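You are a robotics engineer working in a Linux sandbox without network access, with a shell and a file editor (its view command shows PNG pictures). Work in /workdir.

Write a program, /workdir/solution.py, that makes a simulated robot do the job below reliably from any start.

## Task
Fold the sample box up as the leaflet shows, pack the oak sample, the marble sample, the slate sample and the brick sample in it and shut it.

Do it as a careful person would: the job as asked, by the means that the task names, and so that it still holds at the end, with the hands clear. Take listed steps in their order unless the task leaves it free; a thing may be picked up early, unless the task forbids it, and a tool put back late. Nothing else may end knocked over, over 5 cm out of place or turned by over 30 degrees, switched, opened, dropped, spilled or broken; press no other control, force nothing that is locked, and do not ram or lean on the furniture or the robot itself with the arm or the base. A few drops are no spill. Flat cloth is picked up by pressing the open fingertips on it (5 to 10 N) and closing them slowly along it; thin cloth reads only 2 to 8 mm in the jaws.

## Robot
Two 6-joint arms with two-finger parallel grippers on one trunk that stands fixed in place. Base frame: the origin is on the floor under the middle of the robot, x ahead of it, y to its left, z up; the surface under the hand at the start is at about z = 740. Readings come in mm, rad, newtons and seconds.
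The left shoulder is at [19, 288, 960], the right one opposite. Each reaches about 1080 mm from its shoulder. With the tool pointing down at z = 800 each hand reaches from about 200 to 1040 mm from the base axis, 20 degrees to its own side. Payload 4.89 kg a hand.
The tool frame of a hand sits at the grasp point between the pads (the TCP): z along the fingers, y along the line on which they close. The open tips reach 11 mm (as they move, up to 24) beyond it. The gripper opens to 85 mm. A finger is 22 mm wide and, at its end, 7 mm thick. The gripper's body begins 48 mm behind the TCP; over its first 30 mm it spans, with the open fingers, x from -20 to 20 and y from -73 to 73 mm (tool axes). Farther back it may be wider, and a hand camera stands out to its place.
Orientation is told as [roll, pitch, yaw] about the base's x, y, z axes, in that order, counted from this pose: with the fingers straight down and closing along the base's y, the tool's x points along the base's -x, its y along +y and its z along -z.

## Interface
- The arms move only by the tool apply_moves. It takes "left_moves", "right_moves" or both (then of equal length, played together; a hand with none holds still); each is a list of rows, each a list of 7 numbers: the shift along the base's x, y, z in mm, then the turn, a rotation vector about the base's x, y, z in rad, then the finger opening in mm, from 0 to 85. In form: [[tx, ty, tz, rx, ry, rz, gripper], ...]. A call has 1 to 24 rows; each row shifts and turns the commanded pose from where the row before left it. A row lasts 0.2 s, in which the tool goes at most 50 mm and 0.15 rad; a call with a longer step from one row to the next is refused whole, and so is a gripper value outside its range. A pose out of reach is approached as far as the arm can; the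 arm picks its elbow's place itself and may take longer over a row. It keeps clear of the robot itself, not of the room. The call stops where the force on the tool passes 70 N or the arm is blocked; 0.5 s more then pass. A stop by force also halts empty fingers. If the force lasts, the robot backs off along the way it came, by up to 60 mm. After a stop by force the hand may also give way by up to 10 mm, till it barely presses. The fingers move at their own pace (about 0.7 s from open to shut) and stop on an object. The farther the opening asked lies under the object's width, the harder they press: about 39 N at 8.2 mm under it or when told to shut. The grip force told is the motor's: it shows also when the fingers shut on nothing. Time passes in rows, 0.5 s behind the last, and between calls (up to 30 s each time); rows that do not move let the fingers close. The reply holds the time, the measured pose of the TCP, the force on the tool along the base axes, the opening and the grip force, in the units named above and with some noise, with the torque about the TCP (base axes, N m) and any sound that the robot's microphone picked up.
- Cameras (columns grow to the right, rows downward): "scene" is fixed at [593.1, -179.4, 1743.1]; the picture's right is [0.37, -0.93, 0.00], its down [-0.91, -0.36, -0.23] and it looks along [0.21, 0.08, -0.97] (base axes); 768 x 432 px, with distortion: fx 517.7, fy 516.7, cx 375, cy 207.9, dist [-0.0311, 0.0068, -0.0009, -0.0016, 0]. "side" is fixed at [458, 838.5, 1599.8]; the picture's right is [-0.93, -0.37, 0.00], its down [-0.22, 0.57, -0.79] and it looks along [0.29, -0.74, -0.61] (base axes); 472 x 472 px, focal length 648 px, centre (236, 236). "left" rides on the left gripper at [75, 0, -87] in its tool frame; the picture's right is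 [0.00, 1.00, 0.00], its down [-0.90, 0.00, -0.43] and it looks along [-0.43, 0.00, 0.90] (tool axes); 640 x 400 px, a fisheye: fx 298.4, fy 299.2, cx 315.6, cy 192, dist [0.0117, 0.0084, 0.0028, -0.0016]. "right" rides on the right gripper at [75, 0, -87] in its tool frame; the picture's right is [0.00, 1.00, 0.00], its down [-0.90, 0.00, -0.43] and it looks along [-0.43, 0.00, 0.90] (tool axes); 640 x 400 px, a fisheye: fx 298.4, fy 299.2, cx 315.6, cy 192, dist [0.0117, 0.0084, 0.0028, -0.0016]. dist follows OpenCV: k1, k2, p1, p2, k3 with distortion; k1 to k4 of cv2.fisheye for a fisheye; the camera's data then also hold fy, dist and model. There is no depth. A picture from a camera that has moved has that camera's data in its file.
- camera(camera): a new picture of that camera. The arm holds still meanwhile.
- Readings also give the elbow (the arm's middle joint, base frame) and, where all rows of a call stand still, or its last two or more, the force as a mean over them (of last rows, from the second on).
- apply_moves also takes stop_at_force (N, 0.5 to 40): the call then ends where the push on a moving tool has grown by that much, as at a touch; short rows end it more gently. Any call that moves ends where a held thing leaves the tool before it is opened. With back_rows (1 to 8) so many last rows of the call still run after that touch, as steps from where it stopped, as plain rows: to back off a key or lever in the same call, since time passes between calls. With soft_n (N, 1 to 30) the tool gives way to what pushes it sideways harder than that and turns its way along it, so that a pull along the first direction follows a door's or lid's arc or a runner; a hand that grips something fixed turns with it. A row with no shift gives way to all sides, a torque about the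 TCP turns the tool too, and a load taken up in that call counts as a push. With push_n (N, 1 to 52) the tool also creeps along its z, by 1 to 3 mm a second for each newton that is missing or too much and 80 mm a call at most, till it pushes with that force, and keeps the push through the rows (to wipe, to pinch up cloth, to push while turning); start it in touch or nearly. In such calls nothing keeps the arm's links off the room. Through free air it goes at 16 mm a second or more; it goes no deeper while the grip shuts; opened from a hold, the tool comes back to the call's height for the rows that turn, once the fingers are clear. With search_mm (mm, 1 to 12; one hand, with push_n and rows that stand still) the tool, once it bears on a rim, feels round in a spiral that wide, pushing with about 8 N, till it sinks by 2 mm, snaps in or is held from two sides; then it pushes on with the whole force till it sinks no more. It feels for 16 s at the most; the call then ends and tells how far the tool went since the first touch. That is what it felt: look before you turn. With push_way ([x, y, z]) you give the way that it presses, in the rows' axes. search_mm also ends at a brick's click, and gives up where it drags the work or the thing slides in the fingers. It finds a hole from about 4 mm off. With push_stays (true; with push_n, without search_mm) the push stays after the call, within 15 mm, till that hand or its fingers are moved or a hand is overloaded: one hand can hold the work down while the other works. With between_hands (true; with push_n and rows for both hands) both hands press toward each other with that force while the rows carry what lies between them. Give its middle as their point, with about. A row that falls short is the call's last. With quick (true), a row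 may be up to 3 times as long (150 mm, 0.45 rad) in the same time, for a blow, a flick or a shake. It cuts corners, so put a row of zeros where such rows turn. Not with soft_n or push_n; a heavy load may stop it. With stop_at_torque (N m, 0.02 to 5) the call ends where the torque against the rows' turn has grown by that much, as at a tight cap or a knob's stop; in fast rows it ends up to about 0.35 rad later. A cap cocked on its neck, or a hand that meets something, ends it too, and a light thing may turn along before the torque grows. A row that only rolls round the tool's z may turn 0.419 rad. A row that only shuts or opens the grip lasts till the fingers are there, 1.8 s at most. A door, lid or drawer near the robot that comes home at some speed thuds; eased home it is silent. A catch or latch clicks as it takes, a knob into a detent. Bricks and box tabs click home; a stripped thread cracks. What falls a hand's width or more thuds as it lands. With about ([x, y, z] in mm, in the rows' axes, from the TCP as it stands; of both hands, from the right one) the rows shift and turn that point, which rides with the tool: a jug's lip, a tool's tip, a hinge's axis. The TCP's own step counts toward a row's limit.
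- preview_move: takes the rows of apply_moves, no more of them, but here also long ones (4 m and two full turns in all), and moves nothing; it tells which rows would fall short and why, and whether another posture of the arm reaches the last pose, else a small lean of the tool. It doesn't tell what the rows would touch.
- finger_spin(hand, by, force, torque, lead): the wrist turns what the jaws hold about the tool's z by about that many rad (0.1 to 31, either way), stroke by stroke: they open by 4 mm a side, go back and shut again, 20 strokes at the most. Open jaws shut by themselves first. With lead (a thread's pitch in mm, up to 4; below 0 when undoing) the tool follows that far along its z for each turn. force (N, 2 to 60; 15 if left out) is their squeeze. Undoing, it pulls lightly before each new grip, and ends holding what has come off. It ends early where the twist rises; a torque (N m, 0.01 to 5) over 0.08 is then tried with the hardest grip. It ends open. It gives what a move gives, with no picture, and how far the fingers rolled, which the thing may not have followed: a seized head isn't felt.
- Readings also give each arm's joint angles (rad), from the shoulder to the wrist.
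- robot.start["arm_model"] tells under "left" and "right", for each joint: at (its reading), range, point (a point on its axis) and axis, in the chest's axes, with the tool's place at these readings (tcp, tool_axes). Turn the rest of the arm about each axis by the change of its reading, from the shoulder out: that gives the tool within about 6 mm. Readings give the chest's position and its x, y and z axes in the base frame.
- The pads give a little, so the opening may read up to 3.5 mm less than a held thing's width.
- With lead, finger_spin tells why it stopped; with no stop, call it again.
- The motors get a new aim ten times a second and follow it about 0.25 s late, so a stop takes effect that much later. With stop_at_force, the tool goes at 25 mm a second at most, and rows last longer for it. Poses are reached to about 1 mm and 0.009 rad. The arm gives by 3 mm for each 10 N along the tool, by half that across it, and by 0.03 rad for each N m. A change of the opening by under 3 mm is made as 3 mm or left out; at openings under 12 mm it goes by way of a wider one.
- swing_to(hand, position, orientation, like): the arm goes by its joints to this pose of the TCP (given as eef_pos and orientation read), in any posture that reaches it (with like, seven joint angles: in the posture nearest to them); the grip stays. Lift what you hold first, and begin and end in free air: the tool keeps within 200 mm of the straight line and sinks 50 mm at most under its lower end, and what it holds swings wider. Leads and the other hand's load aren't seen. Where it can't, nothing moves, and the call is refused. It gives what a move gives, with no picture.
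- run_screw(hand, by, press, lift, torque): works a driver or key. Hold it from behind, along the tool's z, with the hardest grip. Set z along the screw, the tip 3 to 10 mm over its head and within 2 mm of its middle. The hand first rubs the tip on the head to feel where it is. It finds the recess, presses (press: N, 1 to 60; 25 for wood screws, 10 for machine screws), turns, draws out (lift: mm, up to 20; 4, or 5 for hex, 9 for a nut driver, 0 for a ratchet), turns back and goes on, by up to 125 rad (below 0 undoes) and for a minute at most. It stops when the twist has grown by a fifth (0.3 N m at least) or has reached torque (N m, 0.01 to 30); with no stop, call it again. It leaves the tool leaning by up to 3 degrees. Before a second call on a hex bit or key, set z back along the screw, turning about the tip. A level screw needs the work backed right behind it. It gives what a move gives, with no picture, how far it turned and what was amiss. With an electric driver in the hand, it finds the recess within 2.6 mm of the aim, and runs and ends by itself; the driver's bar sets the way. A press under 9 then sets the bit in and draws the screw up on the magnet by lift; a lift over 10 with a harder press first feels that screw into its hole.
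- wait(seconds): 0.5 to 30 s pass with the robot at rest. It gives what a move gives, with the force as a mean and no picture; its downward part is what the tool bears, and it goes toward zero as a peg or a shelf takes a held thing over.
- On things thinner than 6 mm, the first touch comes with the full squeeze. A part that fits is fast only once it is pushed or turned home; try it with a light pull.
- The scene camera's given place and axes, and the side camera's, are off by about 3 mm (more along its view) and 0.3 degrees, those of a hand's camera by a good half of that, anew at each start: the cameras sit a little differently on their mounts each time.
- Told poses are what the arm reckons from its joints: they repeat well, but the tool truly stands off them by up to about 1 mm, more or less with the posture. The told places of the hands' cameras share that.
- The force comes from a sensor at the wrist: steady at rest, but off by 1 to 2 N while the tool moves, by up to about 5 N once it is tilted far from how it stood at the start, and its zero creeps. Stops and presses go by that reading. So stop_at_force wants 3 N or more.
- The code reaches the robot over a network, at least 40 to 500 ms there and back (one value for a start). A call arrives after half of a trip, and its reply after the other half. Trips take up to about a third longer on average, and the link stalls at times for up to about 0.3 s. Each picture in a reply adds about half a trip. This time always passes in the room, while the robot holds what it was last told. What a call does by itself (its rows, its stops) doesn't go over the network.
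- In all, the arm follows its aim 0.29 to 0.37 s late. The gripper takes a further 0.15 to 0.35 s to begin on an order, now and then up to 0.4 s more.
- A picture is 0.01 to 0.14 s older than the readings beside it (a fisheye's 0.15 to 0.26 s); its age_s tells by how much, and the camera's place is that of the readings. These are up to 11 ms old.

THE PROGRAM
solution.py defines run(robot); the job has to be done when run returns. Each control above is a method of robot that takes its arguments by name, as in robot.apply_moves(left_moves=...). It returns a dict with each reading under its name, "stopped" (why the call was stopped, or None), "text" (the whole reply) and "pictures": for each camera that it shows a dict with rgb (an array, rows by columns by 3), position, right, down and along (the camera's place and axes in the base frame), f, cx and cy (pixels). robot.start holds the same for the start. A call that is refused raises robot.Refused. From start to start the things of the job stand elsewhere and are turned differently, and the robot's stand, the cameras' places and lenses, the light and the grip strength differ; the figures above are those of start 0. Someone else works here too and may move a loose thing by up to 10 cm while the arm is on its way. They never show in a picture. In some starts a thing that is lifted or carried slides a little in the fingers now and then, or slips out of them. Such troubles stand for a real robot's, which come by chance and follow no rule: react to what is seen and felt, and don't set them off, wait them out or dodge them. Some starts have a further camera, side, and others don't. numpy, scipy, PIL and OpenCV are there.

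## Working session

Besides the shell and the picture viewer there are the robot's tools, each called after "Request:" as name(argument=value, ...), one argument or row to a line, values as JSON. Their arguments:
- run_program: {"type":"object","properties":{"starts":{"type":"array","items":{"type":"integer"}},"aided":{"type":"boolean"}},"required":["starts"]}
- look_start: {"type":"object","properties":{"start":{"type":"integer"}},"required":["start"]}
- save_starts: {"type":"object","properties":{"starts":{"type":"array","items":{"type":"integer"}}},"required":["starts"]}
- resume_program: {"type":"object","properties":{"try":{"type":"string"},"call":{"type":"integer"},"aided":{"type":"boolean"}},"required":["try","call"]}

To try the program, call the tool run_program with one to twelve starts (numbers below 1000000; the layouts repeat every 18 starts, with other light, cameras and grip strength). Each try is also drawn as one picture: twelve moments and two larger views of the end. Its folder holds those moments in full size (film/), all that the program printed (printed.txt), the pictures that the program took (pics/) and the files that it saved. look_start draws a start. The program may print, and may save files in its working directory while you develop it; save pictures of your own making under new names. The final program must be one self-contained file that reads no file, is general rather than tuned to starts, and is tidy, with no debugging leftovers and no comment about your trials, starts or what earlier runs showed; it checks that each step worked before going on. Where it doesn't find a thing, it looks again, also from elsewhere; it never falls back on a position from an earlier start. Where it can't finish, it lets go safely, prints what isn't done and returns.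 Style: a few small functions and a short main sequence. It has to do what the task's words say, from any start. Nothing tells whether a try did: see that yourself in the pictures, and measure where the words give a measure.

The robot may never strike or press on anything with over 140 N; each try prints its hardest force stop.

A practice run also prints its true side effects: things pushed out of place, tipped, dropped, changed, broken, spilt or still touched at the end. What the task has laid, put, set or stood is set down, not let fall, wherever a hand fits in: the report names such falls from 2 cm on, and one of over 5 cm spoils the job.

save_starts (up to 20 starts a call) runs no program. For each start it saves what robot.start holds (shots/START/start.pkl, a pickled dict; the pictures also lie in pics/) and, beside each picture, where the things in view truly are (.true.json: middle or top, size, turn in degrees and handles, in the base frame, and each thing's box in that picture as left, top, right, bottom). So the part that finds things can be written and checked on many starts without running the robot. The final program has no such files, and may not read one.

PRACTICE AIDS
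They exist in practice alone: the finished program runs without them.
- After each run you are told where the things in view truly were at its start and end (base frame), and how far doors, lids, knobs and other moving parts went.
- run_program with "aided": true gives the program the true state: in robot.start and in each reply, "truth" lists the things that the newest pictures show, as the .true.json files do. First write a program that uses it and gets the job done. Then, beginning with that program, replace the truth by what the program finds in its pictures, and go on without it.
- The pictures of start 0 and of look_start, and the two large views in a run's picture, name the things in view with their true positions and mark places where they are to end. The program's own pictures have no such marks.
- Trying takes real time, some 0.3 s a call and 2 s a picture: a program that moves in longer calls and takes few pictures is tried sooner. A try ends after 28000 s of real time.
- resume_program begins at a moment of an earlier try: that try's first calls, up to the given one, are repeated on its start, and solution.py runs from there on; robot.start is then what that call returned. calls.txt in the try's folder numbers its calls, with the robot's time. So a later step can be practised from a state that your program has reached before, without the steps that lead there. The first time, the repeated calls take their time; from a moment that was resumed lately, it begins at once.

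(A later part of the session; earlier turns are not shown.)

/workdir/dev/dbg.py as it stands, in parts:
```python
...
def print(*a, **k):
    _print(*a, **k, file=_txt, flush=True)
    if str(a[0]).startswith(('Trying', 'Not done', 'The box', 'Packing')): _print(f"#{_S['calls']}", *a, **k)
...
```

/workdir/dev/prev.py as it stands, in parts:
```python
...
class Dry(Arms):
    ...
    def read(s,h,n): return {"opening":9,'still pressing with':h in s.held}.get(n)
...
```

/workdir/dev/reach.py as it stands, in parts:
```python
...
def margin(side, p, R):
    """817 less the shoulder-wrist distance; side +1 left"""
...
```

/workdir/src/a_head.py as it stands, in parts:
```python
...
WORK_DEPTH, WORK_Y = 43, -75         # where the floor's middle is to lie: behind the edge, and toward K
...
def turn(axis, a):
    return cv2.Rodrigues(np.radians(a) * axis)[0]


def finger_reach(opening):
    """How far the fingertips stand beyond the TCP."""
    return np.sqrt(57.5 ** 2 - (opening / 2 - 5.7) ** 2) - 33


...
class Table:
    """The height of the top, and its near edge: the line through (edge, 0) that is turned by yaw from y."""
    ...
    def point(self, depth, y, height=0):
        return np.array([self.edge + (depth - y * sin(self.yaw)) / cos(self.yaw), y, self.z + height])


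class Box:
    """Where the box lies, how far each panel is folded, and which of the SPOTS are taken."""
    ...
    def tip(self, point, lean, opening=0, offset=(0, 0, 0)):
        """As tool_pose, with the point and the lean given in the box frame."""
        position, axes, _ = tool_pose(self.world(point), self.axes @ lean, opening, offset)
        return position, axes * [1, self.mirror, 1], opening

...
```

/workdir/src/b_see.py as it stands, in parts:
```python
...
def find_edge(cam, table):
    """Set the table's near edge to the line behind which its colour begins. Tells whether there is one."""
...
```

```bash
cd /workdir && cat src/f_pack.py; cat dev/dbg.py; cat dev/mk.py; ls runs | tail -20
```

```text
# ---------------------------------------------------------------- packing

def open_lid_wide(arms, box):
    """Press the lid back, out of the way of the wrists."""
    def pose(a):
        return holder(box, 'K', 0, FLOOR_Y + 80 * cos(a), 2 * HALF + 80 * sin(a), 0)

    hold_down(arms, box, 'F')
    arms.travel(K=[pose(70), pose(box.folds['back wall'] + 8)])
    bend(arms, 'K', pose, box.folds['back wall'] + 8, 6, 45, 4)
    arms.lift('K', 120)
    box.folds['back wall'] = 12
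    locate(arms, box, ['back wall'], 'K', 385)
    require(box.folds['back wall'] < 28, 'the lid sprang up again')


def find_sample(arms, box, name):
    """The place and yaw of a sample's top, wherever it is in reach."""
    for cam in arms.overviews():
        score, place, yaw = match_sample(cam, box.table, name, box.table.point(195, 0, SAMPLE_TOP), (200, 420), 3)
        if score > GOOD_MATCH[name]:
            return place, yaw
    raise Failed(f'the {name} sample is not to be seen')


def lean_to_reach(place):
    """How far the nearer hand's fingers have to point outward to reach a place on the table."""
    ahead = np.sqrt(880 ** 2 - (420 - abs(place[1])) ** 2)
    return np.clip(np.degrees(np.arcsin(np.clip((place[0] - 60 - ahead) / 260, 0, 1))), 10, 38)


def pick(arms, box, hand, name, place, yaw, lean):
    """Look at a sample again from close by, feel for what it lies on, and grip it just above that."""
    def fingers(point):
        return tool_pose(point, turn(Z, yaw) @ turn(Y, -lean), 62)

    for height in (110, 70):
        cam = arms.look_from(hand, fingers(place + [-25, 0, height]))
        score, place, yaw = match_sample(cam, box.table, name, place, (30, 30), 1)
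        require(score > GOOD_MATCH[name], f'the {name} sample is not where it was')
    corner = 11 * sin(lean) * Z
    arms.travel(**{hand: [fingers(place + corner + 6 * Z)]})
    arms.move(**{hand: [fingers(place + corner - 26 * Z)]}, step=3, stop_at_force=3)
    ground = arms.fingertips(hand)[2] - corner[2]
    require(ground < 12, f'a finger landed on the {name} sample')
    arms.move(**{hand: [shifted(arms.aim(hand), 4.5 * Z)]})
    require(abs(arms.grip(hand, 40) - SAMPLE) < 4, f'the fingers missed the {name} sample')
    return ground


def put(arms, box, hand, spot, ground, lean):
    """Carry the gripped sample low past the lid and over the wall, and set it down on a spot of the box's floor."""
    start, picked = arms.fingertips(hand), arms.aim(hand)

    def fingers(x, y, height):
        return shifted(box.tip([x, y, start[2] - ground + height], turn(Y, -lean), SAMPLE), opening=40)

    way = [shifted(picked, (50 - ground) * Z), fingers(min(start[0], 230), min(start[1], 100), 50), fingers(*spot, 50)]
    arms.move(**{hand: way}, step=25)
    arms.move(**{hand: [fingers(*spot, -3)]}, step=3, stop_at_force=4)
    landed = arms.fingertips(hand)[2] - start[2] + ground < 10
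    if not landed:
        arms.move(**{hand: way[::-1]}, step=25)
        arms.move(**{hand: [shifted(picked, -4 * Z)]}, step=3, stop_at_force=4)
    arms.grip(hand, 54)
    arms.lift(hand, 100)
    require(landed, 'something is in the way')


def pack(arms, box, name):
    """Put a sample on its own spot in the box, and see that it lies there."""
    for _ in range(5):
        find_box(arms, box, ['back wall'])
        place, yaw = find_sample(arms, box, name)
        free = [spot for spot in SPOTS if spot not in box.taken]
        nearest = min(free, key=lambda spot: np.hypot(*(box.local(place)[:2] - spot)))
        if np.abs(box.local(place)[:2] - nearest).max() < 14:
            return box.taken.append(nearest)
        hand, lean = 'K' if place[1] * box.mirror > 0 else 'F', lean_to_reach(place)
        try:
            ground = pick(arms, box, hand, name, place, yaw, lean)
            put(arms, box, hand, free[-1 if lean > 28 else 0], ground, lean)
        except Failed as trouble:
            print(f'Packing the {name} sample: {trouble}')
            withdraw(arms, hand)
    raise Failed(f'the {name} sample is not in its place')


# ---------------------------------------------------------------- shutting

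def tuck_wings(arms, box):
    """Squeeze both wings inward and swing the lid by them till they sit inside the sides."""
    def fingers(stations, x, up=0):
        return {hand: [box.tip(on_lid(wall, lid, end * x, 125, 20) + up * Z, lean(hand, wall + lid), 0, (end * 11, 0, 0))
                       for wall, lid in stations] for hand, end in END.items()}

    def lean(hand, swing):
        if hand == 'K':
            return turn(X, np.interp(swing, [97, 161], [-25, -50])) @ turn(Y, 15)
        return turn(X, np.interp(swing, [40, 97], [20, 0])) @ turn(Y, -25)

    arms.park()
    start, upright, low = (box.folds['back wall'], box.folds['lid']), (89, max(8, box.folds['lid'])), (89, 72)
    arms.travel(**fingers([start], 115, 90))
    arms.travel(**fingers([start], 115))
    arms.move(**fingers([start], 79.5), step=6)
    arms.move(**fingers([*np.linspace(start, upright, 9)[1:], *np.linspace(upright, low, 13)[1:]], 79.5))
    arms.move(**fingers([low], 110), step=10)
    arms.park()
    box.folds.update({'back wall': 90, 'lid': 64, 'far wing': 87, 'near wing': 87})
    with suppress(Failed):
        locate(arms, box, ['lid'], height=330)
        if box.folds['lid'] > 50:
            return
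    box.folds.update({'back wall': 52, 'lid': 30, 'far wing': 66, 'near wing': 66})
    locate(arms, box, ['back wall', 'lid'], height=330)
    raise Failed('the lid sprang open again')


def tuck_flap(arms, box):
    """With K behind the box, F lowers the lid with one finger and steers the flap in with the other."""
    def backing(y, z):
        return box.tip([0, y, z], turn(X, 3) @ turn(Z, -90), 0, (-11, 0, 0))

    def inner_finger(lid, along):
        return box.tip(on_lid(90, lid, 0, along, -HALF), turn(X, 26), 36, (0, 18, 0))

    arms.travel(K=[backing(125, 150), backing(125, 24), backing(93.5, 24)],
                F=[inner_finger(45, 160), inner_finger(52, 164), inner_finger(56, 165)])
    arms.move(F=[inner_finger(lid, 166) for lid in (64, 70, 76)], step=8)
    arms.move(F=[inner_finger(76, 141)], step=4)
    arms.move(F=[inner_finger(80.5, 139.5)], step=3)
    arms.move(F=[inner_finger(80.5, 164)], step=6)
    jammed = arms.move(F=[inner_finger(90.3, 164)], step=4, stop_at_force=10)
    arms.travel(F=[shifted(arms.aim('F'), box.axes @ [0, -10, 80])], K=[backing(125, 60)])
    arms.park()
    box.folds.update({'lid': 90, 'flap': 90})
    locate(arms, box, ['lid'])
    require(not jammed and box.folds['lid'] > 86, 'the flap did not go in')


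def push_onto_table(arms, box):
    """Push the shut box clear of the table's edge."""
    def fingers(x, z):
        return box.tip([x, 0, z], np.eye(3), 85, (-11, 0, 0))

    way = 125 - box.table.depth(box.origin)
    if way > 20:
        arms.travel(F=[fingers(-110, 100), fingers(-110, 18)])
        arms.move(F=[fingers(way - FLOOR_X, 18)], step=8)
        arms.travel(F=[fingers(way - 110, 18), fingers(way - 110, 100)])
    find_box(arms, box)


# ---------------------------------------------------------------- the job

STEPS = [
    ('raise the far side', raise_far_side),
    *[(f'fold the {where} side', fold_side, where) for where in SIDE],
    *[(f'fold the {where} front ear', fold_ear, 'F', where) for where in ('near', 'far')],
    ('raise the front wall', raise_front_wall),
    ('crease the inner wall', hook_front_wall),
    ('roll the inner wall in', roll_front_wall),
    ('lock the front wall', lock_front_wall),
    *[(f'fold the {where} back ear', fold_ear, 'K', where) for where in SIDE],
    ('raise the back wall', raise_back_wall),
    *[(f'fold the {where} wing', fold_wing, where) for where in ('near', 'far')],
    ('fold the flap', fold_flap),
    ('open the lid wide', open_lid_wide),
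    *[(f'pack the {name} sample', pack, name) for name in SAMPLE_COLOURS],
    ('raise the lid', raise_back_wall),
    ('tuck the wings in', tuck_wings),
    ('tuck the flap in', tuck_flap),
    ('push the box onto the table', push_onto_table)]


def withdraw(arms, hand):
    """Set down a sample if the hand holds one, let go, and back the hand off along its fingers and upward."""
    width = arms.read(hand, 'opening')
    with suppress(Failed):
        if width > arms.aim(hand)[2] + 1.5:
            if width > 40:
                arms.move(**{hand: [shifted(arms.aim(hand), -arms.fingertips(hand)[2] * Z)]}, step=4, stop_at_force=4)
            arms.grip(hand, min(85, width + 10))
    if arms.fingertips(hand)[2] < 180:
        with suppress(Failed):
            back = shifted(arms.aim(hand), -50 * arms.aim(hand)[1][:, 2])
            arms.travel(**{hand: [back, arms.raised(back, 150)]})


def attempt(arms, box, title, step, *details):
    """Do a step, up to three times. Tells whether it worked."""
    for _ in range(3):
        try:
            step(arms, box, *details)
            return True
        except (Failed, arms.robot.Refused) as trouble:
            print(f'Trying to {title}: {trouble}')
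            for hand in END:
                if not arms.holds_down(hand):
                    withdraw(arms, hand)
    return False


def run(robot):
    box = Box(Table())
    arms = Arms(robot, box)
    for index, step in enumerate(STEPS):
        if not attempt(arms, box, *step):
            for hand in END:
                withdraw(arms, hand)
            print('Not done:', '; '.join(title for title, *_ in STEPS[index:]))
            return
    print('The box is folded, packed and shut.')


# ======== development logging ========
import json as _json, time as _time
np.set_printoptions(precision=1, suppress=True, linewidth=200)
_S = dict(calls=0, truth=[], arms=None, states={})
_txt = open('log.txt', 'w'); _print = print
def print(*a, **k):
    _print(*a, **k, file=_txt, flush=True)
    if str(a[0]).startswith(('Trying', 'Not done', 'The box', 'Packing')): _print(f"#{_S['calls']}", *a, **k)
def _short(n):
    for a, b in (('sample box ', ''), ('left ', 'L'), ('right ', 'R'), ('front ', 'f'), ('back ', 'b'), ('lid wing', 'wg'), ('lid flap', 'flap'), ('ear', 'e'), ('side', 's'), ('inner wall', 'in'), ('wall top', 'top'), ('wall', 'w')): n = n.replace(a, b)
    return n
def _true_pose():
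    T = {t['name'].replace('sample box ', ''): t for t in _S['truth']}
    if 'sample box' not in T: return None
    A, B = [0j], [complex(*T['sample box']['centre'][:2])]
    flat = all(abs(t.get('now', 0)) < 0.5 for t in T.values())
    piv = {'back wall': 91.5j, 'front wall': -91.5j, 'left side': -86.5, 'right side': 86.5}
    if flat: piv.update({'lid': 130.6j, 'lid flap': 303.4j, 'wall top': -130.6j, 'inner wall': -137.3j})
    for n, p in piv.items():
        if n in T: A.append(p); B.append(complex(*T[n]['pivot'][:2]))
    A, B = np.array(A), np.array(B)
    r = np.sum((B - B.mean()) * np.conj(A - A.mean())) + 1e-3 * np.exp(1j * np.radians(T['sample box']['yaw'])); r /= abs(r); o = B.mean() - r * A.mean()
    return np.array([o.real, o.imag, (np.degrees(np.angle(r)) + 90) % 180 - 90])
class _Robot:
    def __init__(s, r): s.r = r; s.start = r.start; s.Refused = r.Refused; s.aided = 'truth' in r.start
    def __getattr__(s, name):
        def call(**kw):
            rep = getattr(s.r, name)(**kw); _S['calls'] += 1
            if name == 'camera': _S['truth'] = rep.get('truth') or []
            extra = [l[:110] for l in rep['text'].split('\n') if name != 'camera' and not l.startswith(('clock', 'left_', 'right_', 'chest', 'left joints', 'right joints', 'truth')) and 'as much as was asked' not in l]
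            if extra: print('   !!', _S['calls'], extra)
            if 'left_ft_force' in rep:
                _log.write(f"{_S['calls']} {rep['clock']} {name} " + ' '.join(f"|{h} {_S['arms'].box.local(np.array(rep[d+'_eef_pos']) + (Rotation.from_euler('xyz', rep[d+'_orientation']).as_matrix() @ DOWN)[:, 2] * finger_reach(rep[d+'_opening']))} F{np.array(rep[d+'_ft_force']) @ _S['arms'].box.axes} g{rep[d+'_opening']}" for h, d in ((h, _S['arms'].side(h)) for h in 'FK')) + f' {extra or ""}\n'); _log.flush()
                if name == 'apply_moves' and _S.get('index') in _EVERY and s.aided:
                    hand = 'K' if _S['arms'].side('K') + '_moves' in kw and _S['arms'].side('F') + '_moves' not in kw else 'F'
                    T = {}
                    for c in ([_S['arms'].side(hand)] + (['scene'] if _S['index'] > 10 else [])):
                        T.update({t['name']: t for t in s.r.camera(camera=c).get('truth') or []}); _S['calls'] += 1
                    _log.write('        ' + ' '.join(f"{_short(n)}{t['now']:.0f}" for n, t in sorted(T.items()) if abs(t.get('now', 0)) > 0.5 and not ('ear' in n and 'back' in n or 'side' in n and 'inside' not in n and 85 < t['now'] < 92)) + '\n')
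            return rep
        return call
_log = open('moves.txt', 'w')
def _angles(arms, *cams):
    if not arms.robot.aided: return
    T = {}
    for c in cams:
        arms.robot.camera(camera=arms.side(c) if c in END else c); T.update({t['name']: t for t in _S['truth']})
    print('     true', _true_pose(), ' '.join(f"{_short(n)}{t['now']:.0f}" for n, t in sorted(T.items()) if abs(t.get('now', 0)) > 0.5))
_fit_box, _match_sample, _bend, _attempt, _calibrate = fit_box, match_sample, bend, attempt, calibrate
def fit_box(cam, box, hinges=(), ways=(X, Y)):
    seen, q = _fit_box(cam, box, hinges, ways); t = _true_pose(); p = np.array([*seen.origin[:2], seen.yaw])
    if q > 0.55 or 'model' in cam and cam['model'] == 'fisheye':
        print(f"   fit#{_S['calls']} q{q:.2f}", p, f'z{seen.origin[2]:.1f}' if len(ways) > 2 else '', *([] if t is None else ['err', p - t]), *[f'{_short(h)}{seen.folds[h]:.0f}' for h in hinges])
    else: print(f'   fit q{q:.2f}', end='')
    return seen, q
def match_sample(cam, table, name, middle, half, step):
    sc, p, yaw = _match_sample(cam, table, name, middle, half, step)
    t = [t for t in _S['truth'] if t['name'] == name + ' sample']
    print(f"   {name}#{_S['calls']} {sc:.2f}", p[:2], yaw, *(['err', p[:2] - t[0]['centre'][:2], (yaw - t[0]['yaw'] + 45) % 90 - 45] if t else []))
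    return sc, p, yaw
def bend(*a):
    push = _bend(*a); print(f'   push {push:.1f}'); return push
def calibrate(arms, box):
    _calibrate(arms, box); t = _true_pose()
    print('   cal', box.origin, f'edge {box.table.edge:.1f} {box.table.yaw}', *([] if t is None else ['err', np.array([*box.origin[:2], box.yaw]) - t]), *arms.camera_shifts.values())
def attempt(arms, box, title, step, *details):
    index = [s[0] for s in STEPS].index(title); _S['arms'] = arms; _S['index'] = index
    if _RESUME and index < _RESUME['index']: return True
    if _RESUME and index == _RESUME['index']:
        r = _RESUME; box.table.z, box.table.edge, box.table.yaw = r['table']; box.origin, box.yaw, box.mirror, box.folds = np.array(r['origin']), r['yaw'], r['mirror'], r['folds']
        box.folds = {**dict.fromkeys(PANELS, 0.0), **box.folds}; arms.clicks = r.get('clicks', 0); box.taken = [tuple(t) for t in r['taken']]; arms.camera_shifts = {k: np.array(v) for k, v in r['shifts'].items()}; _S['calls'] = r['calls']
        arms.aims = {k: (np.array(v[0]), np.array(v[1]), v[2]) for k, v in r['aims'].items()}
    if index > _STOP: return True
    _S['states'][index] = dict(index=index, calls=_S['calls'], table=[box.table.z, box.table.edge, box.table.yaw], origin=box.origin, yaw=box.yaw, mirror=box.mirror, folds=dict(box.folds), taken=list(box.taken), shifts=dict(arms.camera_shifts), aims=dict(arms.aims), clicks=arms.clicks)
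    _json.dump(_S['states'], open('states.json', 'w'), default=lambda a: np.asarray(a).tolist())
    if index == _STOP: return True
    print(f"[{index}] {title} #{_S['calls']} t{arms.reading['clock']:.0f}"); _log.write(f'[{index}] {title}\n')
    ok = _attempt(arms, box, title, step, *details)
    if index in _TRUE: _angles(arms, *(['F'] if index < 9 else ['K'] if index < 16 else ['scene']))
    return ok
_run = run
def run(robot):
    robot = _Robot(robot)
    if 'left_eef_pos' not in robot.start: robot.start = {**robot.start, **robot.r.wait(seconds=0.5)}
    _run(robot)
"""mk.py final | mk.py dev [stop] [try index]"""
import sys, glob, json, os
src=''.join(open(f).read() for f in sorted(glob.glob('/workdir/src/*.py')))
if sys.argv[1]!='final':
    stop=int(sys.argv[2]) if len(sys.argv)>2 else 99; resume=None
    if len(sys.argv)>4:
        d=glob.glob(f'/workdir/runs/{sys.argv[3]}*')[0]
        resume=json.load(open(glob.glob(d+'/**/states.json',recursive=True)[0]))[sys.argv[4]]; print('resume',d.split('/')[-1],'call',resume['calls'])
    src+=f'\n_STOP, _RESUME, _TRUE = {stop}, {resume!r}, range(99)\n_EVERY = [{os.environ.get("EVERY","")}]\n'+open('/workdir/dev/dbg.py').read()
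open('/workdir/solution.py','w').write(src); compile(src,'s','exec')
028_start6
029_start6
030_start6
031_start6
032_start6
033_start6
034_start6
035_start6
036_start6
037_start1
037_start14
037_start3
037_start9
038_start0
039_start0
040_start0
041_start1
041_start11
041_start14
041_start9
```

```bash
cd /workdir && cat runs/041_start1/log.txt | cut -c1-250 | head -60; ls runs/041_start1/pics | head -40; echo; cat runs/041_start9/log.txt | cut -c1-300 | head -30
```

```text
[0] raise the far side #0 t0
   fit#2 q0.96 [752.7  68.9  23.8]  err [ 7.7 -3.9 -0.1]
   fit q0.47   fit#7 q0.96 [752.7  68.9  23.8]  err [ 7.7 -3.9 -0.2]
   fit q0.48   fit#16 q0.97 [707.6 -63.1   6.5]  err [-2.3 -3.4  0.2]
   fit#16 q0.55 [683.8  91.6   9.6]  err [-26.2 151.2   3.3]
   fit#25 q0.97 [648.9 -77.8   1.6]  err [-1.7 -3.4  0.1]
   fit#25 q0.62 [639.   79.4   5.8]  err [-11.6 153.9   4.2]
   fit#28 q0.96 [648.3 -77.    1.5] z740.3 err [-2.3 -2.6 -0.1]
   fit#31 q0.96 [651.9 -72.6   1.3] z742.3 err [ 1.3  1.9 -0.3]
   fit#37 q0.96 [649.  -77.3   1.6] z741.7 err [-1.5 -2.9  0. ]
   cal [649.8 -74.6 739.7] edge 598.9 0.0 err [-0.8 -0.1  0. ] [2.7 0.2 2.2] [2.4 1.3 1.1] [ 0.5 -3.3  0.6]
   fit#42 q0.97 [649.2 -75.2   1.6]  err [-1.3 -0.7  0.1]
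   fit#42 q0.60 [638.4  81.2   6.1]  err [-12.1 155.6   4.5]
   fit q0.18   fit q0.02   fit#51 q0.31 [1281.6  358.    51.1]  err [638.5 433.7  51.7]
   fit#51 q0.47 [1161.8  458.4   45.9]  err [518.7 534.1  46.4]
   fit#54 q0.33 [1289.4  361.9   53.8]  err [646.2 437.7  54.3]
   fit#54 q0.41 [1165.6  457.8   48.5]  err [522.4 533.5  49. ]
Trying to raise the far side: the blank is not to be seen
   fit q0.15   fit q0.03   fit#59 q0.31 [1281.1  357.8   51. ]  err [638.  433.5  51.5]
   fit#59 q0.48 [1162.2  459.1   45.9]  err [519.1 534.8  46.5]
   !! 60 ['left hand out of reach, approached as far as the arm can: row 15 (row 15: joint 3 at its end (1 is at the shou']
   fit#62 q0.34 [1286.8  357.5   53.1]  err [643.6 433.3  53.6]
   fit#62 q0.41 [1164.7  455.    47.9]  err [521.5 530.7  48.4]
Trying to raise the far side: the blank is not to be seen
   fit q0.14   fit q0.02   fit#67 q0.31 [1282.3  359.4   51.5]  err [639.2 435.1  52.1]
   fit#67 q0.48 [1161.9  459.2   46.1]  err [518.8 534.9  46.7]
   fit#70 q0.40 [1316.4  395.7   67.2]  err [673.2 471.4  67.7]
   fit#70 q0.41 [1165.1  457.2   48.1]  err [522.  533.   48.6]
Trying to raise the far side: the blank is not to be seen
     true [643.1 -75.6  -0.5] 
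Not done: raise the far side; fold the far side; fold the near side; fold the near front ear; fold the far front ear; raise the front wall; crease the inner wall; roll the inner wall in; lock the front wall; fold the far back ear; fold the near back 
000_left.json
000_left.png
000_right.json
000_right.png
000_scene.json
000_scene.png
000_side.json
000_side.png
002_scene.json
002_scene.png
009_scene.json
009_scene.png
018_scene.json
018_scene.png
020_right.json
020_right.png
030_scene.json
030_scene.png
032_right.json
032_right.png
035_scene.json
035_scene.png
037_left.json
037_left.png
042_right.json
042_right.png
050_right.json
050_right.png
053_scene.json
053_scene.png
055_right.json
055_right.png
065_scene.json
065_scene.png
067_right.json
067_right.png
071_left.json
071_left.png
075_scene.json
075_scene.png

[0] raise the far side #0 t0
   fit#2 q0.97 [789.6 -61.9  24. ]  err [5.5 5.2 0.1]
   fit q0.47   fit#7 q0.97 [789.5 -62.1  24. ]  err [5.4 5.1 0.1]
   fit q0.47   fit#13 q0.97 [713.2 -74.5  -0. ]  err [ 5.2  4.8 -0. ]
   fit#13 q0.62 [707.   83.1   4.4]  err [ -1.  162.4   4.4]
   fit#14 q0.97 [713.3 -74.4   0. ]  err [5.3 5.  0. ]
   fit#16 q0.97 [707.3 -82.1   0.1] z738.9 err [-0.9 -2.9  0.1]
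   !! 17 ['left hand out of reach, approached as far as the arm can: row 1 (row 1: joint 3 at its end (1 is at the should']
   !! 18 ['right hand out of reach, approached as far as the arm can: row 20 (row 20: the arm would meet the other arm; s']
   fit#19 q0.99 [708.  -77.5  -0.3] z739.4 err [-0.2  1.7 -0.3]
   !! 20 ['right hand out of reach, approached as far as the arm can: row 1 (row 1: the arm would meet the other arm; sho']
   !! 22 ['right hand out of reach, approached as far as the arm can: row 2 (row 2: the arm would meet the other arm; sho']
   !! 23 ['right hand out of reach, approached as far as the arm can: row 1 (row 1: the arm would meet the other arm; sho']
   fit#24 q0.98 [708.1 -77.8  -0.2] z739.6 err [-0.1  1.4 -0.2]
Trying to raise the far side: the blank has been moved
   !! 26 ['left hand out of reach, approached as far as the arm can: row 1 (row 1: joint 3 at its end (1 is at the should']
   !! 27 ['left hand out of reach, approached as far as the arm can: row 1 (row 1: the arm would meet the other arm; shor']
   !! 29 ['right hand out of reach, approached as far as the arm can: row 1 (row 1: the arm would meet the other arm; sho']
   !! 31 ['left hand out of reach, approached as far as the arm can: row 1 (row 1: the arm would meet the other arm; shor']
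   !! 32 ['left hand out of reach, approached as far as the arm can: row 1 (row 1: the arm would meet the other arm; shor']
   !! 34 ['left hand out of reach, approached as far as the arm can: row 1 (row 1: the arm would meet the other arm; shor']
   fit#34 q0.95 [706.6 -82.    0.1]  err [-1.6 -2.8  0.1]
   fit#34 q0.60 [700.   74.7   4.5]  err [ -8.2 153.9   4.5]
   !! 38 ['left hand out of reach, approached as far as the arm can: row 3 (row 3: joint 3 at its end (1 is at the should']
   fit#42 q0.94 [709.8 -80.1   0.1]  err [ 1.6 -0.9  0.1]
   fit#42 q0.58 [703.9  76.7   4.4]  err [ -4.3 155.9   4.4]
   fit#43 q0.98 [713.2 -74.5  -0. ]  err [ 5.2  4.9 -0. ]
   fit#45 q0.97 [707.  -82.2   0.1] z739.2 err [-1.2 -3.   0.1]
   !! 46 ['left hand out of reach, approached as far as the arm can: row 1 (row 1: joint 3 at its end (1 is at the should']
   !! 47 ['right hand out of reach, approached as far as the arm can: row 20 (row 20: the arm would meet the other arm; s']
```

```bash
cd /workdir && cat > dev/edgetest.py <<'EOF'
import sys, glob, json, numpy as np, cv2
sys.path.insert(0,'/workdir/dev')
src=''.join(open(f).read() for f in sorted(glob.glob('/workdir/src/*.py')))
exec(src)
def load(p):
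    c=json.load(open(p[:-4]+'.json'))
    cam={k:(np.array(v) if isinstance(v,list) else v) for k,v in c.items()}
    cam['rgb']=cv2.imread(p)[...,::-1].copy()
    return cam
if __name__=='__main__':
    for p in sorted(glob.glob(sys.argv[1])):
        cam=load(p); t=Table(); r=find_edge(cam,t); print(p.split('/')[-3],p.split('/')[-1],r,round(t.edge,1),t.yaw)
EOF
cat runs/041_start1/pics/053_scene.json | head -c 600; echo; python3 dev/edgetest.py 'runs/041_start1/pics/*scene.png'
```

```text
{"position": [733.3, 11.9, 1733.5], "right": [0.9919, -0.1267, 0.0], "down": [-0.1249, -0.9773, -0.1713], "along": [0.0217, 0.1699, -0.9852], "f": 533.5, "cx": 375.0, "cy": 207.9, "fy": 532.5, "dist": [-0.0311, 0.0068, -0.0009, -0.0016, 0], "model": "radial", "age_s": 0.032}
041_start1 000_scene.png True 608.0 0.0
041_start1 002_scene.png True 608.0 0.0
041_start1 009_scene.png True 608.0 0.0
041_start1 018_scene.png False 600.0 0.0
041_start1 030_scene.png False 600.0 0.0
041_start1 035_scene.png False 600.0 0.0
041_start1 053_scene.png False 600.0 0.0
041_start1 065_scene.png True 772.1 2.0
041_start1 075_scene.png True 772.1 2.0
041_start1 085_scene.png True 772.1 2.0
```

View /workdir/runs/041_start1/pics/065_scene.png

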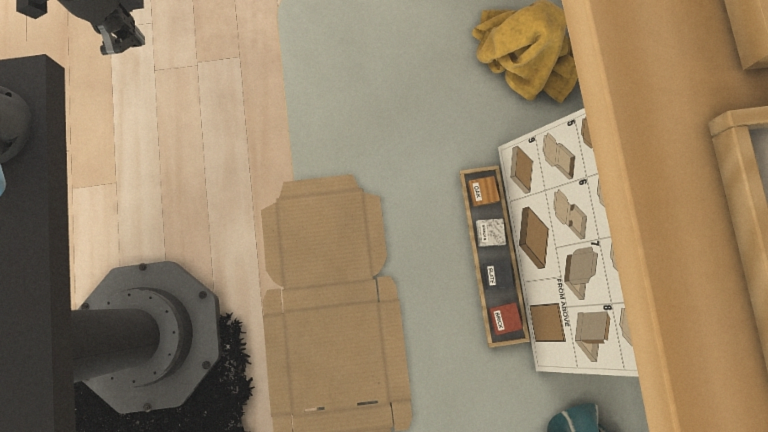

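```bash
cd /workdir && sed -n 10,30p runs/041_start9/moves.txt | cut -c1-330; cat dev/reach.py; cat dev/mkprev.sh; ls dev; grep -n "out of reach" -r runs/041_start9/calls.txt | head -3 | cut -c1-900; sed -n 15,22p runs/041_start9/calls.txt | cut -c1-500
```

```text
11 28.7 apply_moves |F [ -44.8 -160.5   80.3] F[ 0.6 -0.1  0. ] g0.0 |K [-38.5 341.1  80. ] F[ 0.6 -0.3 -0.7] g0.0 
12 32.4 apply_moves |F [-478.1 -189.5  269.8] F[0.3 0.1 0.4] g0.0 |K [-128.6  595.4  270.8] F[ 0.4  0.4 -0.3] g0.0 
15 38.4 apply_moves |F [-282.9 -355.6  269.8] F[ 0.4 -0.1 -0.2] g0.0 |K [ 93.9  60.4 159.1] F[ 0.2 -0.1  0.3] g0.0 
17 39.8 apply_moves |F [-283.  -355.7  269.8] F[ 0.3 -0.2 -0.2] g0.0 |K [ 92.5  61.2 171.2] F[ 0.4  0.7 -0.2] g0.0 ['left hand out of reach, approached as far as the arm can: row 1 (row 1: joint 3 at its end (1 is at the should']
18 44.5 apply_moves |F [-36.1  54.7 169.8] F[ 0.7 -0.1  0.5] g0.0 |K [ 92.5  61.2 170.8] F[ 0.   0.  -0.6] g0.0 ['right hand out of reach, approached as far as the arm can: row 20 (row 20: the arm would meet the other arm; s']
20 46.0 apply_moves |F [-36.   54.6 169.6] F[0.5 0.3 0.3] g0.0 |K [ 92.5  61.1 170.7] F[-0.2 -0.2 -0.4] g0.0 ['right hand out of reach, approached as far as the arm can: row 1 (row 1: the arm would meet the other arm; sho']
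21 49.1 apply_moves |F [-35.8  54.5 141.8] F[0.8 0.  0.3] g0.0 |K [ 92.5  61.1 170.8] F[ 0.1  0.1 -0.5] g0.0 
22 50.2 apply_moves |F [-35.7  54.3 173. ] F[ 0.6  0.2 -0.3] g0.0 |K [ 92.6  61.  170.7] F[ 0.2  0.4 -0.1] g0.0 ['right hand out of reach, approached as far as the arm can: row 2 (row 2: the arm would meet the other arm; sho']
23 51.2 apply_moves |F [-35.7  54.2 172.9] F[ 0.7  0.2 -0.3] g0.0 |K [ 92.5  61.1 170.8] F[ 0.1  0.2 -0.5] g0.0 ['right hand out of reach, approached as far as the arm can: row 1 (row 1: the arm would meet the other arm; sho']
25 52.9 apply_moves |F [-41.9  58.6 223. ] F[ 1.   0.1 -0.3] g0.0 |K [ 92.5  61.  170.7] F[ 0.3  0.  -0.2] g0.0 
26 53.8 apply_moves |F [-41.8  58.6 222.9] F[ 0.7  0.2 -0.2] g0.0 |K [ 92.   61.4 178.1] F[0.4 0.3 0.1] g0.0 ['left hand out of reach, approached as far as the arm can: row 1 (row 1: joint 3 at its end (1 is at the should']
27 55.0 apply_moves |F [-41.8  58.6 222.9] F[0.9 0.  0.1] g0.0 |K [ 91.3  61.7 185.4] F[ 0.2  0.2 -0.1] g0.0 ['left hand out of reach, approached as far as the arm can: row 1 (row 1: the arm would meet the other arm; shor']
29 56.3 apply_moves |F [-41.8  58.6 222.9] F[ 0.8 -0.1 -0.2] g0.0 |K [ 91.2  61.8 184.7] F[ 0.3  0.2 -0.6] g0.0 ['right hand out of reach, approached as far as the arm can: row 1 (row 1: the arm would meet the other arm; sho']
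31 57.3 apply_moves |F [-41.8  58.6 222.9] F[ 1.   0.1 -0.2] g0.0 |K [ 91.2  61.8 184.7] F[-0.2 -0.1 -0.4] g0.0 ['left hand out of reach, approached as far as the arm can: row 1 (row 1: the arm would meet the other arm; shor']
32 58.5 apply_moves |F [-41.8  58.6 222.9] F[ 1.   0.  -0.3] g0.0 |K [ 91.2  61.8 184.7] F[ 0.1  0.3 -0.6] g0.0 ['left hand out of reach, approached as far as the arm can: row 1 (row 1: the arm would meet the other arm; shor']
34 59.6 apply_moves |F [-41.8  58.6 222.9] F[ 0.8  0.  -0.3] g0.0 |K [ 91.2  61.8 184.7] F[ 0.1  0.1 -0.4] g0.0 ['left hand out of reach, approached as far as the arm can: row 1 (row 1: the arm would meet the other arm; shor']
35 66.0 apply_moves |F [  10.3 -111.4   15.4] F[ 0.3 -0.2  0.7] g0.0 |K [ 98.1  69.1 184.7] F[ 0.1  0.2 -0.1] g0.0 
36 69.2 apply_moves |F [   9.9 -111.     2.7] F[-2.  -0.6  7.2] g0.0 |K [ 97.9  69.1 184.9] F[ 0.3  0.5 -0.2] g0.0 
37 70.5 apply_moves |F [   9.6 -111.    99.6] F[ 0.5 -0.3 -0.1] g0.0 |K [ 98.   69.  184.7] F[ 0.2 -0.   0.3] g0.0 
38 71.8 apply_moves |F [   9.4 -111.   205.7] F[ 0.   0.  -0.4] g0.0 |K [ 95.7  70.4 197.7] F[ 0.3  0.1 -1.2] g0.0 ['left hand out of reach, approached as far as the arm can: row 3 (row 3: joint 3 at its end (1 is at the should']
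40 74.3 apply_moves |F [ 53.6   1.7 320.1] F[ 0.4 -0.1  0.1] g0.0 |K [ 96.   70.3 198. ] F[ 0.4  0.3 -0.1] g0.0 
import numpy as np
def margin(side, p, R):
    """817 less the shoulder-wrist distance; side +1 left"""
    W = p - 242*R[:,2] - [60, side*420, 960]
    rho = np.hypot(W[0], W[1]); phi = np.arctan2(W[1], W[0]) + side*np.arcsin(134/rho)
    u = np.array([np.cos(phi), np.sin(phi), 0]); n = np.array([-u[1], u[0], 0])
    a = np.cross(n, R[:,2]); s5 = np.linalg.norm(a); a /= s5
    a = -a
    P = W - 100*a
    return 816.8 - np.hypot(P@u, P[2]), s5
if __name__=='__main__':
    R0=np.diag([-1.,1,-1])
    print(margin(1,np.array([585,114.5,1012]),R0), 817-np.hypot(492.4,294.1), margin(-1,np.array([638.6,-417.7,1074.2]),R0))
#!/bin/bash
cd /workdir; cat src/*.py dev/prev.py > solution.py; echo "CASES=$1" >> solution.py; echo "WHICH=${2:-range(99)}" >> solution.py
base.py
col.py
dbg.py
dry.py
e1.py
e2.py
e3.py
e4.py
e5.py
e6.py
e7.py
e8.py
e9.py
edgetest.py
fv.py
grid.py
mk.py
mk.sh
mkprev.sh
mv.sh
ov.py
prev.py
reach.py
s2.py
s3.py
steps.py
t1.py
t2.py
t3.py
t4.py
t5.py
t6.py
t7.py
t8.py
t9.py
vis.py
15 38.4 s apply_moves
16 38.5 s camera
17 39.8 s apply_moves
18 44.5 s apply_moves
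19 44.8 s camera
20 46.0 s apply_moves
21 49.1 s apply_moves
22 50.2 s apply_moves
```

```bash
cd /workdir && cat dev/prev.py; echo ------; cat dev/dry.py | head -70; grep -c "out of reach" runs/041_start14/log.txt runs/03[0-6]*/log.txt; cat runs/041_start14/log.txt | cut -c1-220
```

```text
# ======== preview of all steps ========
import re as _re
class Dry(Arms):
    def __init__(s, box): s.box=box; s.aims={k:tool_pose(np.array([430,y,1010.]),np.eye(3)) for k,y in (('left',430),('right',-430))}; s.reading={}; s.seq=[]; s.held=set(); s.clicks=1
    def move(s, step=40, **o):
        ways={h:o.pop(h) for h in END if h in o}
        for h in ways: s.held.discard(h); s.held |= {h} if o.get('push_stays') else set()
        for goals in zip(*ways.values()):
            for h,g in zip(ways,goals): s.aims[s.side(h)]=g
            s.seq.append(dict(s.aims))
    def measured(s,h): return s.aim(h)[:2]
    def read(s,h,n): return {"opening":9,'still pressing with':h in s.held}.get(n)
    def feel(s,*a): return np.random.randn(3)*1e3
    def picture(s,c): return dict(position=np.zeros(3), axes=np.eye(3))
require=lambda *a:None
find_box=find_blank=lambda *a:None
card_map=lambda *a:-np.ones(1)
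find_edge=lambda *a:False
fit_box=lambda cam,box,*a,**k:(box,1)
feel_table_=feel_table
def bring_to_edge(arms, box):
    feel_table(arms, box)
    drag(arms, box.moved(20*X), None, -20*X, 0); arms.park()
    arms.look_down('K',[55,60,280],0); arms.park(); arms.look_down('F',[55,60,280],150); feel_table(arms, box); arms.look_down('F',[55,60,280],0); arms.park(); locate(arms, box)
def run(robot):
    real=Arms(robot,Box(Table())); real.park(); home=dict(real.aims); shown=0
    for edge,dy,yaw,m in CASES:
        box=Box(Table()); box.table.edge=edge; box.mirror=m; box.yaw=yaw; box.origin=box.table.point(WORK_DEPTH+3,(WORK_Y+dy)*m); arms=Dry(box)
        for i,(title,f,*a) in enumerate(STEPS):
            if f is pack: box.taken=[1]; arms.park(); continue
            arms.seq=[dict(arms.aims)]; f(arms,box,*a)
            if i not in WHICH: continue
            seq=[arms.seq[0]]
            for st in arms.seq[1:]:
                if any(np.linalg.norm(row(seq[-1][k],st[k])[:3])>12 or np.linalg.norm(row(seq[-1][k],st[k])[3:6])>.1 for k in st): seq.append(st)
            j=0
            while j<len(seq):
                n=min(22,len(seq)-j)
                while True:
                    lead={k:(seq[j][k][0]*[1,1,0]+[0,0,max(1000,seq[j][k][0][2])],*seq[j][k][1:]) for k in home}
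                    part=[home,lead]+seq[j:j+n]
                    rows={f'{k}_moves':[row(p[k],q[k]).tolist() for p,q in zip(part,part[1:])] for k in home}
                    try: rep=robot.preview_move(**rows); break
                    except robot.Refused as e:
                        if n<3: print('refused',e); return
                        n=n*2//3
                t=rep['text']
                if shown<1: print('TEXT',t[:600]); shown+=1
                bad=[l for l in t.split('\n') if 'short' in l or 'meet' in l or 'near' in l or 'out of' in l]
                if bad:
                    r=int((_re.findall(r'rows? (\d+)',bad[0]) or [1])[0]); st=part[min(r,len(part)-1)]
                    print((edge,dy,yaw,m),i,title,f'j{j}',' '.join(bad)[:260],[np.round(box.local(st[arms.side(h)][0])).tolist() for h in 'FK'])
                j+=n
------
import sys, glob; sys.path.insert(0,'dev')
from reach import margin
exec(''.join(open(f).read() for f in sorted(glob.glob('src/*.py'))))
class Dry(Arms):
    def __init__(s, box): s.box=box; s.aims={k:tool_pose(np.array([430,y,1010.]),np.eye(3)) for k,y in (('left',430),('right',-430))}; s.w={}; s.reading={}; s.rows=0
    def move(s, step=40, **o):
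        paths=s.paths({h:o.pop(h) for h in END if h in o}, step); s.rows+=max(map(len,paths.values()))+3
        for h,path in paths.items():
            for p in path[1:]:
                m,s5=margin(1 if s.side(h)=='left' else -1,p[0],p[1]); a,b=s.w.get(h,(999,9)); s.w[h]=(min(a,m),min(b,s5))
            s.aims[s.side(h)]=path[-1]
    def measured(s,h): return s.aim(h)[:2]
    def read(s,h,n): return {'opening':max(s.aim(h)[2],9)}.get(n)
    def feel(s,*a): return np.zeros(3)
    def picture(s,c): return {}
require=lambda *a:None
place_blank=calibrate=find_box=lambda *a:None
fit_box=lambda cam,box,*a,**k:(box,1)
res={}
for edge,dy in ((600,0),(650,0),(655,-10),(655,10)):
    box=Box(Table()); box.table.edge=edge; box.origin=box.table.point(WORK_DEPTH,WORK_Y+dy); arms=Dry(box)
    for title,f,*a in STEPS:
        if f is pack: continue
        arms.w={}; arms.rows=0; f(arms,box,*a)
        res.setdefault(title,[]).append(' '.join(f'{h}{v[0]:4.0f}/{v[1]:.2f}' for h,v in sorted(arms.w.items())))
    res[title]
for t,v in res.items(): print(f'{t:28}',' | '.join(f'{x:21}' for x in v))
for p in ((1008,0),(1008,25),(1008,54),(1008,104),(1008,134),(1008,203),(990,2),(958,4),(958,75),(958,174),(1030,0),(900,0)):
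    L=lean_to_reach(p); print(p, round(L), [round(margin(1,*tool_pose(np.array([p[0]+dx,p[1],z]),turn(Z,yaw)@turn(Y,-L),62)[:2])[0]) for dx,z,yaw in ((0,750,0),(0,750,7),(-25,871,7))], round(margin(1,*tool_pose(np.array([p[0]-80,min(p[1],25),800]),turn(Y,-L),48)[:2])[0]), round(margin(1,*tool_pose(np.array([p[0]-311+31,-106,750]),turn(Y,-L),48)[:2])[0]))
runs/041_start14/log.txt:0
[0] raise the far side #0 t0
   fit q0.43   fit#2 q0.97 [ 741.6 -136.8    4.8]  err [ 5.7  2.1 -0.1]
   fit q0.43   fit#7 q0.97 [ 741.6 -136.8    4.9]  err [ 5.7  2.1 -0.1]
   fit#14 q0.63 [644.7 -89.8  -0.1]  err [  10.8 -155.2   -4.5]
   fit#14 q0.98 [639.   66.4   4.4]  err [5.2 0.9 0. ]
   fit#20 q0.63 [663.2 -79.8  -3.7]  err [  -0.  -155.8   -3.9]
   fit#20 q0.98 [668.5  77.6   0.3]  err [5.3 1.6 0.1]
   fit#21 q0.98 [668.4  77.3   0.3]  err [5.2 1.3 0.1]
   fit#23 q0.97 [662.3  75.4   0.3] z739.5 err [-1.2 -0.5  0.1]
   fit#26 q0.97 [665.3  74.2   0.3] z741.4 err [ 1.9 -1.8  0.2]
   fit#32 q0.96 [662.4  75.2   0.3] z739.8 err [-1.  -0.8  0.1]
   cal [663.7  74.3 740.2] edge 601.3 0.0 err [ 0.3 -1.6  0.1] [-0.9  1.4  0.1] [-1.2  1.6 -0.3] [ 3.   4.6 -1.3]
   fit#34 q0.63 [658.6 -82.5  -3.7]  err [  -4.6 -158.5   -3.8]
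   fit#34 q0.97 [663.6  74.4   0.3]  err [ 0.4 -1.6  0.2]
   fit#40 q0.63 [639.1 -81.4  -4. ]  err [  -5.2 -157.8   -4.1]
   fit#40 q0.97 [644.1  74.8   0.3]  err [-0.1 -1.6  0.2]
   fit#42 q0.96 [644.8  75.3   0.3]  err [ 0.9 -1.1  0.2]
   push 7.8
     true [638.2  76.4   1.1] Ls46
[1] fold the far side #56 t128
   fit#58 q0.90 [639.5  75.2   1. ]  err [ 1.1 -1.2  0. ] far s48
   push 13.0
     true [638.8  76.2   1.3] Lbe-13 Lfe-13 Ls86
[2] fold the near side #65 t152
   fit#67 q0.86 [639.2  75.    1.2]  err [ 0.4 -1.2 -0.1] far s87
   push 12.0
   fit#75 q0.86 [642.7  75.    0. ]  err [ 0.9 -0.8  0. ]
     true [641.8  75.8   0. ] Lbe-13 Lfe-13 Ls86 Rbe-27 Rs90
[3] fold the near front ear #76 t179
   push 1.0
     true [641.8  76.    0. ] Lbe-13 Ls86 Rbe-27 Rfe87 Rs87
[4] fold the far front ear #83 t196
   push 0.5
     true [641.4  76.   -0.2] Lbe-13 Lfe86 Ls83 Rbe-27 Rfe87 Rs87
[5] raise the front wall #90 t213
   push 8.2
     true [641.4  75.8  -0.2] fw50 Lbe-13 Lfe86 Ls83 Rbe-27 Rfe87 Rs87
[6] crease the inner wall #97 t230
   push 8.2
     true [641.2  75.6  -0.2] fw52 in15 Lbe-13 Lfe86 Ls85 Rbe-27 Rfe87 Rs86 top37
[7] roll the inner wall in #105 t249
     true [641.4  75.6  -0.3] fw90 in108 Lbe-13 Lfe90 Ls88 Rbe-27 Rfe90 Rs90 top70
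[8] lock the front wall #130 t296
   !! 137 ['heard: click, click']
   fit#141 q0.83 [641.1  75.   -0.1]  err [-0.3 -0.6  0.2]
     true [641.4  75.6  -0.3] fw89 in85 Lbe-13 Lfe90 Ls90 Rbe-27 Rfe90 Rs90 top94
[9] fold the far back ear #142 t315
   push 0.9
     true [641.8  75.6  -0.2] fw89 in85 Lbe87 Lfe90 Ls90 Rfe90 Rs90 top94
[10] fold the near back ear #153 t342
   push 1.3
     true [642.4  75.6  -0.3] fw89 in85 Lfe90 Ls90 Rbe88 Rfe90 Rs90 top94
[11] raise the back wall #160 t359
   push 2.1
   fit#168 q0.84 [641.8  75.    0.5]  err [-1.  -0.6  0.6] bw39
     true [642.8  75.6  -0.2] bw39 fw89 in85 Lbe87 Lfe90 Ls90 Rbe88 Rfe90 Rs90 top94
[12] fold the near wing #169 t384
   push 3.5
   fit#179 q0.83 [642.8  75.    0.5]  err [-0.4 -0.2  0.5] bw38
     true [643.2  75.2   0. ] bw40 fw89 in85 Lbe87 Lfe90 Ls90 Rbe87 Rfe90 Rs90 top94
[13] fold the far wing #180 t413
   push 0.8
   fit#190 q0.85 [643.3  75.    0.9]  err [-0.5  0.   0.9] bw37
     true [643.8  75.    0. ] bw38 fw89 in85 Lbe87 Lfe90 Ls90 Rbe87 Rfe90 Rs90 top94
[14] fold the flap #191 t442
   push 3.5
   fit#201 q0.84 [643.3  75.    0.9]  err [-0.9  0.   0.9] bw35
     true [644.2  75.    0. ] bw37 fw89 in85 Lbe87 Lfe90 Ls90 Rbe87 Rfe90 Rs90 top94
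[15] open the lid wide #202 t470
   push 1.3
   fit#210 q0.81 [643.5  75.    0.5]  err [-0.9 -0.4  0.2] bw8
     true [644.4  75.4   0.3] bw10 fw89 in85 Lbe87 Lfe90 Ls90 Rbe87 Rfe90 Rs90 top94
[16] pack the oak sample #211 t486
   fit#213 q0.98 [642.7  73.9   1. ]  err [-0.3 -1.8  1. ] bw7
   oak#215 0.55 [957.1  80.3] 3 err [-0.9 -2.7] 0.0
   oak#217 0.59 [956.6  81.9] 3 err [-1.4 -1.1] 0.0
   oak#219 0.62 [956.2  81.4] 3 err [-1.8 -1.6] 0.0
   fit#229 q0.98 [642.7  73.9   1.1]  err [-0.3 -1.8  1.1] bw7
   oak#231 0.55 [672.3 102.4] -3 err [-0.7 -3.6] -4.0
     true [643.   75.8   0. ] fw89 in85 flap64 Rfe90 Rwg66 top94
[17] pack the marble sample #232 t526
   fit#234 q0.98 [642.6  74.    1. ]  err [-0.4 -1.8  1. ] bw7
   marble#236 0.77 [958.2   2.3] 3 err [ 0.2 -1.7] 7.0
   marble#238 0.76 [957.8   2.9] -3 err [-0.2 -1.1] 1.0
   marble#240 0.66 [957.4   2.5] -3 err [-0.6 -1.5] 1.0
   fit#250 q0.98 [642.8  74.    1. ]  err [-0.2 -1.7  1. ] bw7
   marble#252 0.87 [611.   35.2] 3 err [-1.  -2.8] 2.0
     true [643.   75.8   0. ] fw89 in85 flap64 Rfe90 Rwg66 top94
[18] pack the slate sample #253 t566
   fit#255 q0.99 [642.7  74.1   1.1]  err [-0.3 -1.7  1.1] bw7
   slate#257 0.46 [957.4 -74.7] -3 err [-0.6  0.3] -1.0
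   slate#259 0.50 [956.9 -76.1] -3 err [-1.1 -1.1] -1.0
   slate#261 0.49 [957.5 -76.6] -3 err [-0.5 -1.6] -1.0
   fit#271 q0.98 [642.3  74.    1.1]  err [-0.7 -1.7  1.1] bw7
   slate#273 0.54 [673.9  38.5] 3 err [-1.1 -1.5] 2.0
     true [643.   75.8   0. ] fw89 in85 flap64 Rfe90 Rwg66 top94
[19] pack the brick sample #274 t605
   fit#276 q0.98 [642.7  74.    1. ]  err [-0.3 -1.8  1. ] bw7
   brick#278 0.45 [ 954.6 -157.1] 3 err [-3.4 -3.1] -2.0
   brick#280 0.66 [ 957.  -155.3] 5 err [-1.  -1.3] 0.0
   brick#282 0.67 [ 957.5 -154.7] 5 err [-0.5 -0.7] 0.0
   fit#292 q0.98 [642.3  74.    1.1]  err [-0.7 -1.8  1.1] bw7
   brick#294 0.56 [610.6 101.2] 3 err [-0.4 -2.8] 2.0
     true [643.   75.8   0. ] fw89 in85 flap64 Rfe90 Rwg66 top94
[20] raise the lid #295 t645
   push 1.2
   fit#306 q0.95 [643.8  74.    0.9]  err [ 0.1 -1.6  0.5] bw40
     true [643.6  75.6   0.4] fw90 in85 Lbe87 Lfe90 Ls90 flap64 Rbe88 Rfe90 Rs90 top94
[21] tuck the wings in #307 t680
   fit#316 q0.96 [644.4  75.9  -0.1]  err [ 0.6  0.1 -0.8] lid66
     true [643.8  75.8   0.6] fw89 in85 Lbe90 Lfe90 Lwg87 Ls90 lid64 flap64 Rwg87 top94
[22] tuck the flap in #317 t708
   fit#327 q0.96 [644.9  80.6   0.4]  err [ 0.5 -1.3 -0.7] lid93
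Trying to tuck the flap in: the flap did not go in
   fit#338 q0.94 [644.7  83.7  -0.2]  err [ 0.4 -1.5 -1. ] lid96
Trying to tuck the flap in: the flap did not go in
   fit#349 q0.95 [644.9  84.4   0.6]  err [ 0.2 -1.5 -0.3] lid91
     true [644.6  85.9   0.9] bw88 fw89 in85 Lbe89 Lfe90 Lwg87 Ls90 lid92 flap87 top94
[23] push the box onto the table #350 t780
   fit#355 q0.95 [727.5  85.5   0. ]  err [ 0.5 -1.5  0. ]
     true [727.  87.   0.] Rfe90
The box is folded, packed and shut.grep: runs/03[0-6]*/log.txt: No such file or directory
```

```bash
cd /workdir && cat > /tmp/m.py <<'EOF'
import sys, glob; sys.path.insert(0,'dev')
from reach import margin
exec(''.join(open(f).read() for f in sorted(glob.glob('src/*.py'))))
box=Box(Table()); box.table.edge=650
for dep,dy in ((58,0),(58+18,-20),(43,0)):
  box.origin=box.table.point(dep,WORK_Y+dy)
  for side,pt,yaw in ((1,[35,60,280],0),(1,[35,130,280],0),(1,[35,170,280],0),(1,[35,200,280],0),(-1,[35,60,280],0),(-1,[35,20,280],0),(-1,[35,60,280],150),(-1,[30,-40,260],0),(-1,[30,-40,330],0),(-1,[40,0,345],0),(1,[30,230,385],0),(1,[40,190,400],0)):
    p=box.tip(pt, turn(Z, yaw) @ turn(Y, 8), 0, (75, 0, -87 - finger_reach(0)))
    print(dep,side,pt,yaw,round(margin(side,p[0],p[1])[0]), round(margin(side,p[0]+[0,0,max(0,970-p[0][2])],p[1])[0]))
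EOF
python3 /tmp/m.py
```

```text
58 1 [35, 60, 280] 0 5 -9
58 1 [35, 130, 280] 0 36 22
58 1 [35, 170, 280] 0 51 37
58 1 [35, 200, 280] 0 62 47
58 -1 [35, 60, 280] 0 19 5
58 -1 [35, 20, 280] 0 36 22
58 -1 [35, 60, 280] 150 148 133
58 -1 [30, -40, 260] 0 69 48
58 -1 [30, -40, 330] 0 47 47
58 -1 [40, 0, 345] 0 19 19
58 1 [30, 230, 385] 0 39 39
58 1 [40, 190, 400] 0 12 12
76 1 [35, 60, 280] 0 -20 -33
76 1 [35, 130, 280] 0 12 -2
76 1 [35, 170, 280] 0 28 14
76 1 [35, 200, 280] 0 39 25
76 -1 [35, 60, 280] 0 12 -2
76 -1 [35, 20, 280] 0 28 14
76 -1 [35, 60, 280] 150 145 130
76 -1 [30, -40, 260] 0 59 39
76 -1 [30, -40, 330] 0 38 38
76 -1 [40, 0, 345] 0 10 10
76 1 [30, 230, 385] 0 17 17
76 1 [40, 190, 400] 0 -10 -10
43 1 [35, 60, 280] 0 17 4
43 1 [35, 130, 280] 0 49 34
43 1 [35, 170, 280] 0 65 50
43 1 [35, 200, 280] 0 76 61
43 -1 [35, 60, 280] 0 31 17
43 -1 [35, 20, 280] 0 49 34
43 -1 [35, 60, 280] 150 159 144
43 -1 [30, -40, 260] 0 82 62
43 -1 [30, -40, 330] 0 61 61
43 -1 [40, 0, 345] 0 32 32
43 1 [30, 230, 385] 0 52 52
43 1 [40, 190, 400] 0 25 25
```

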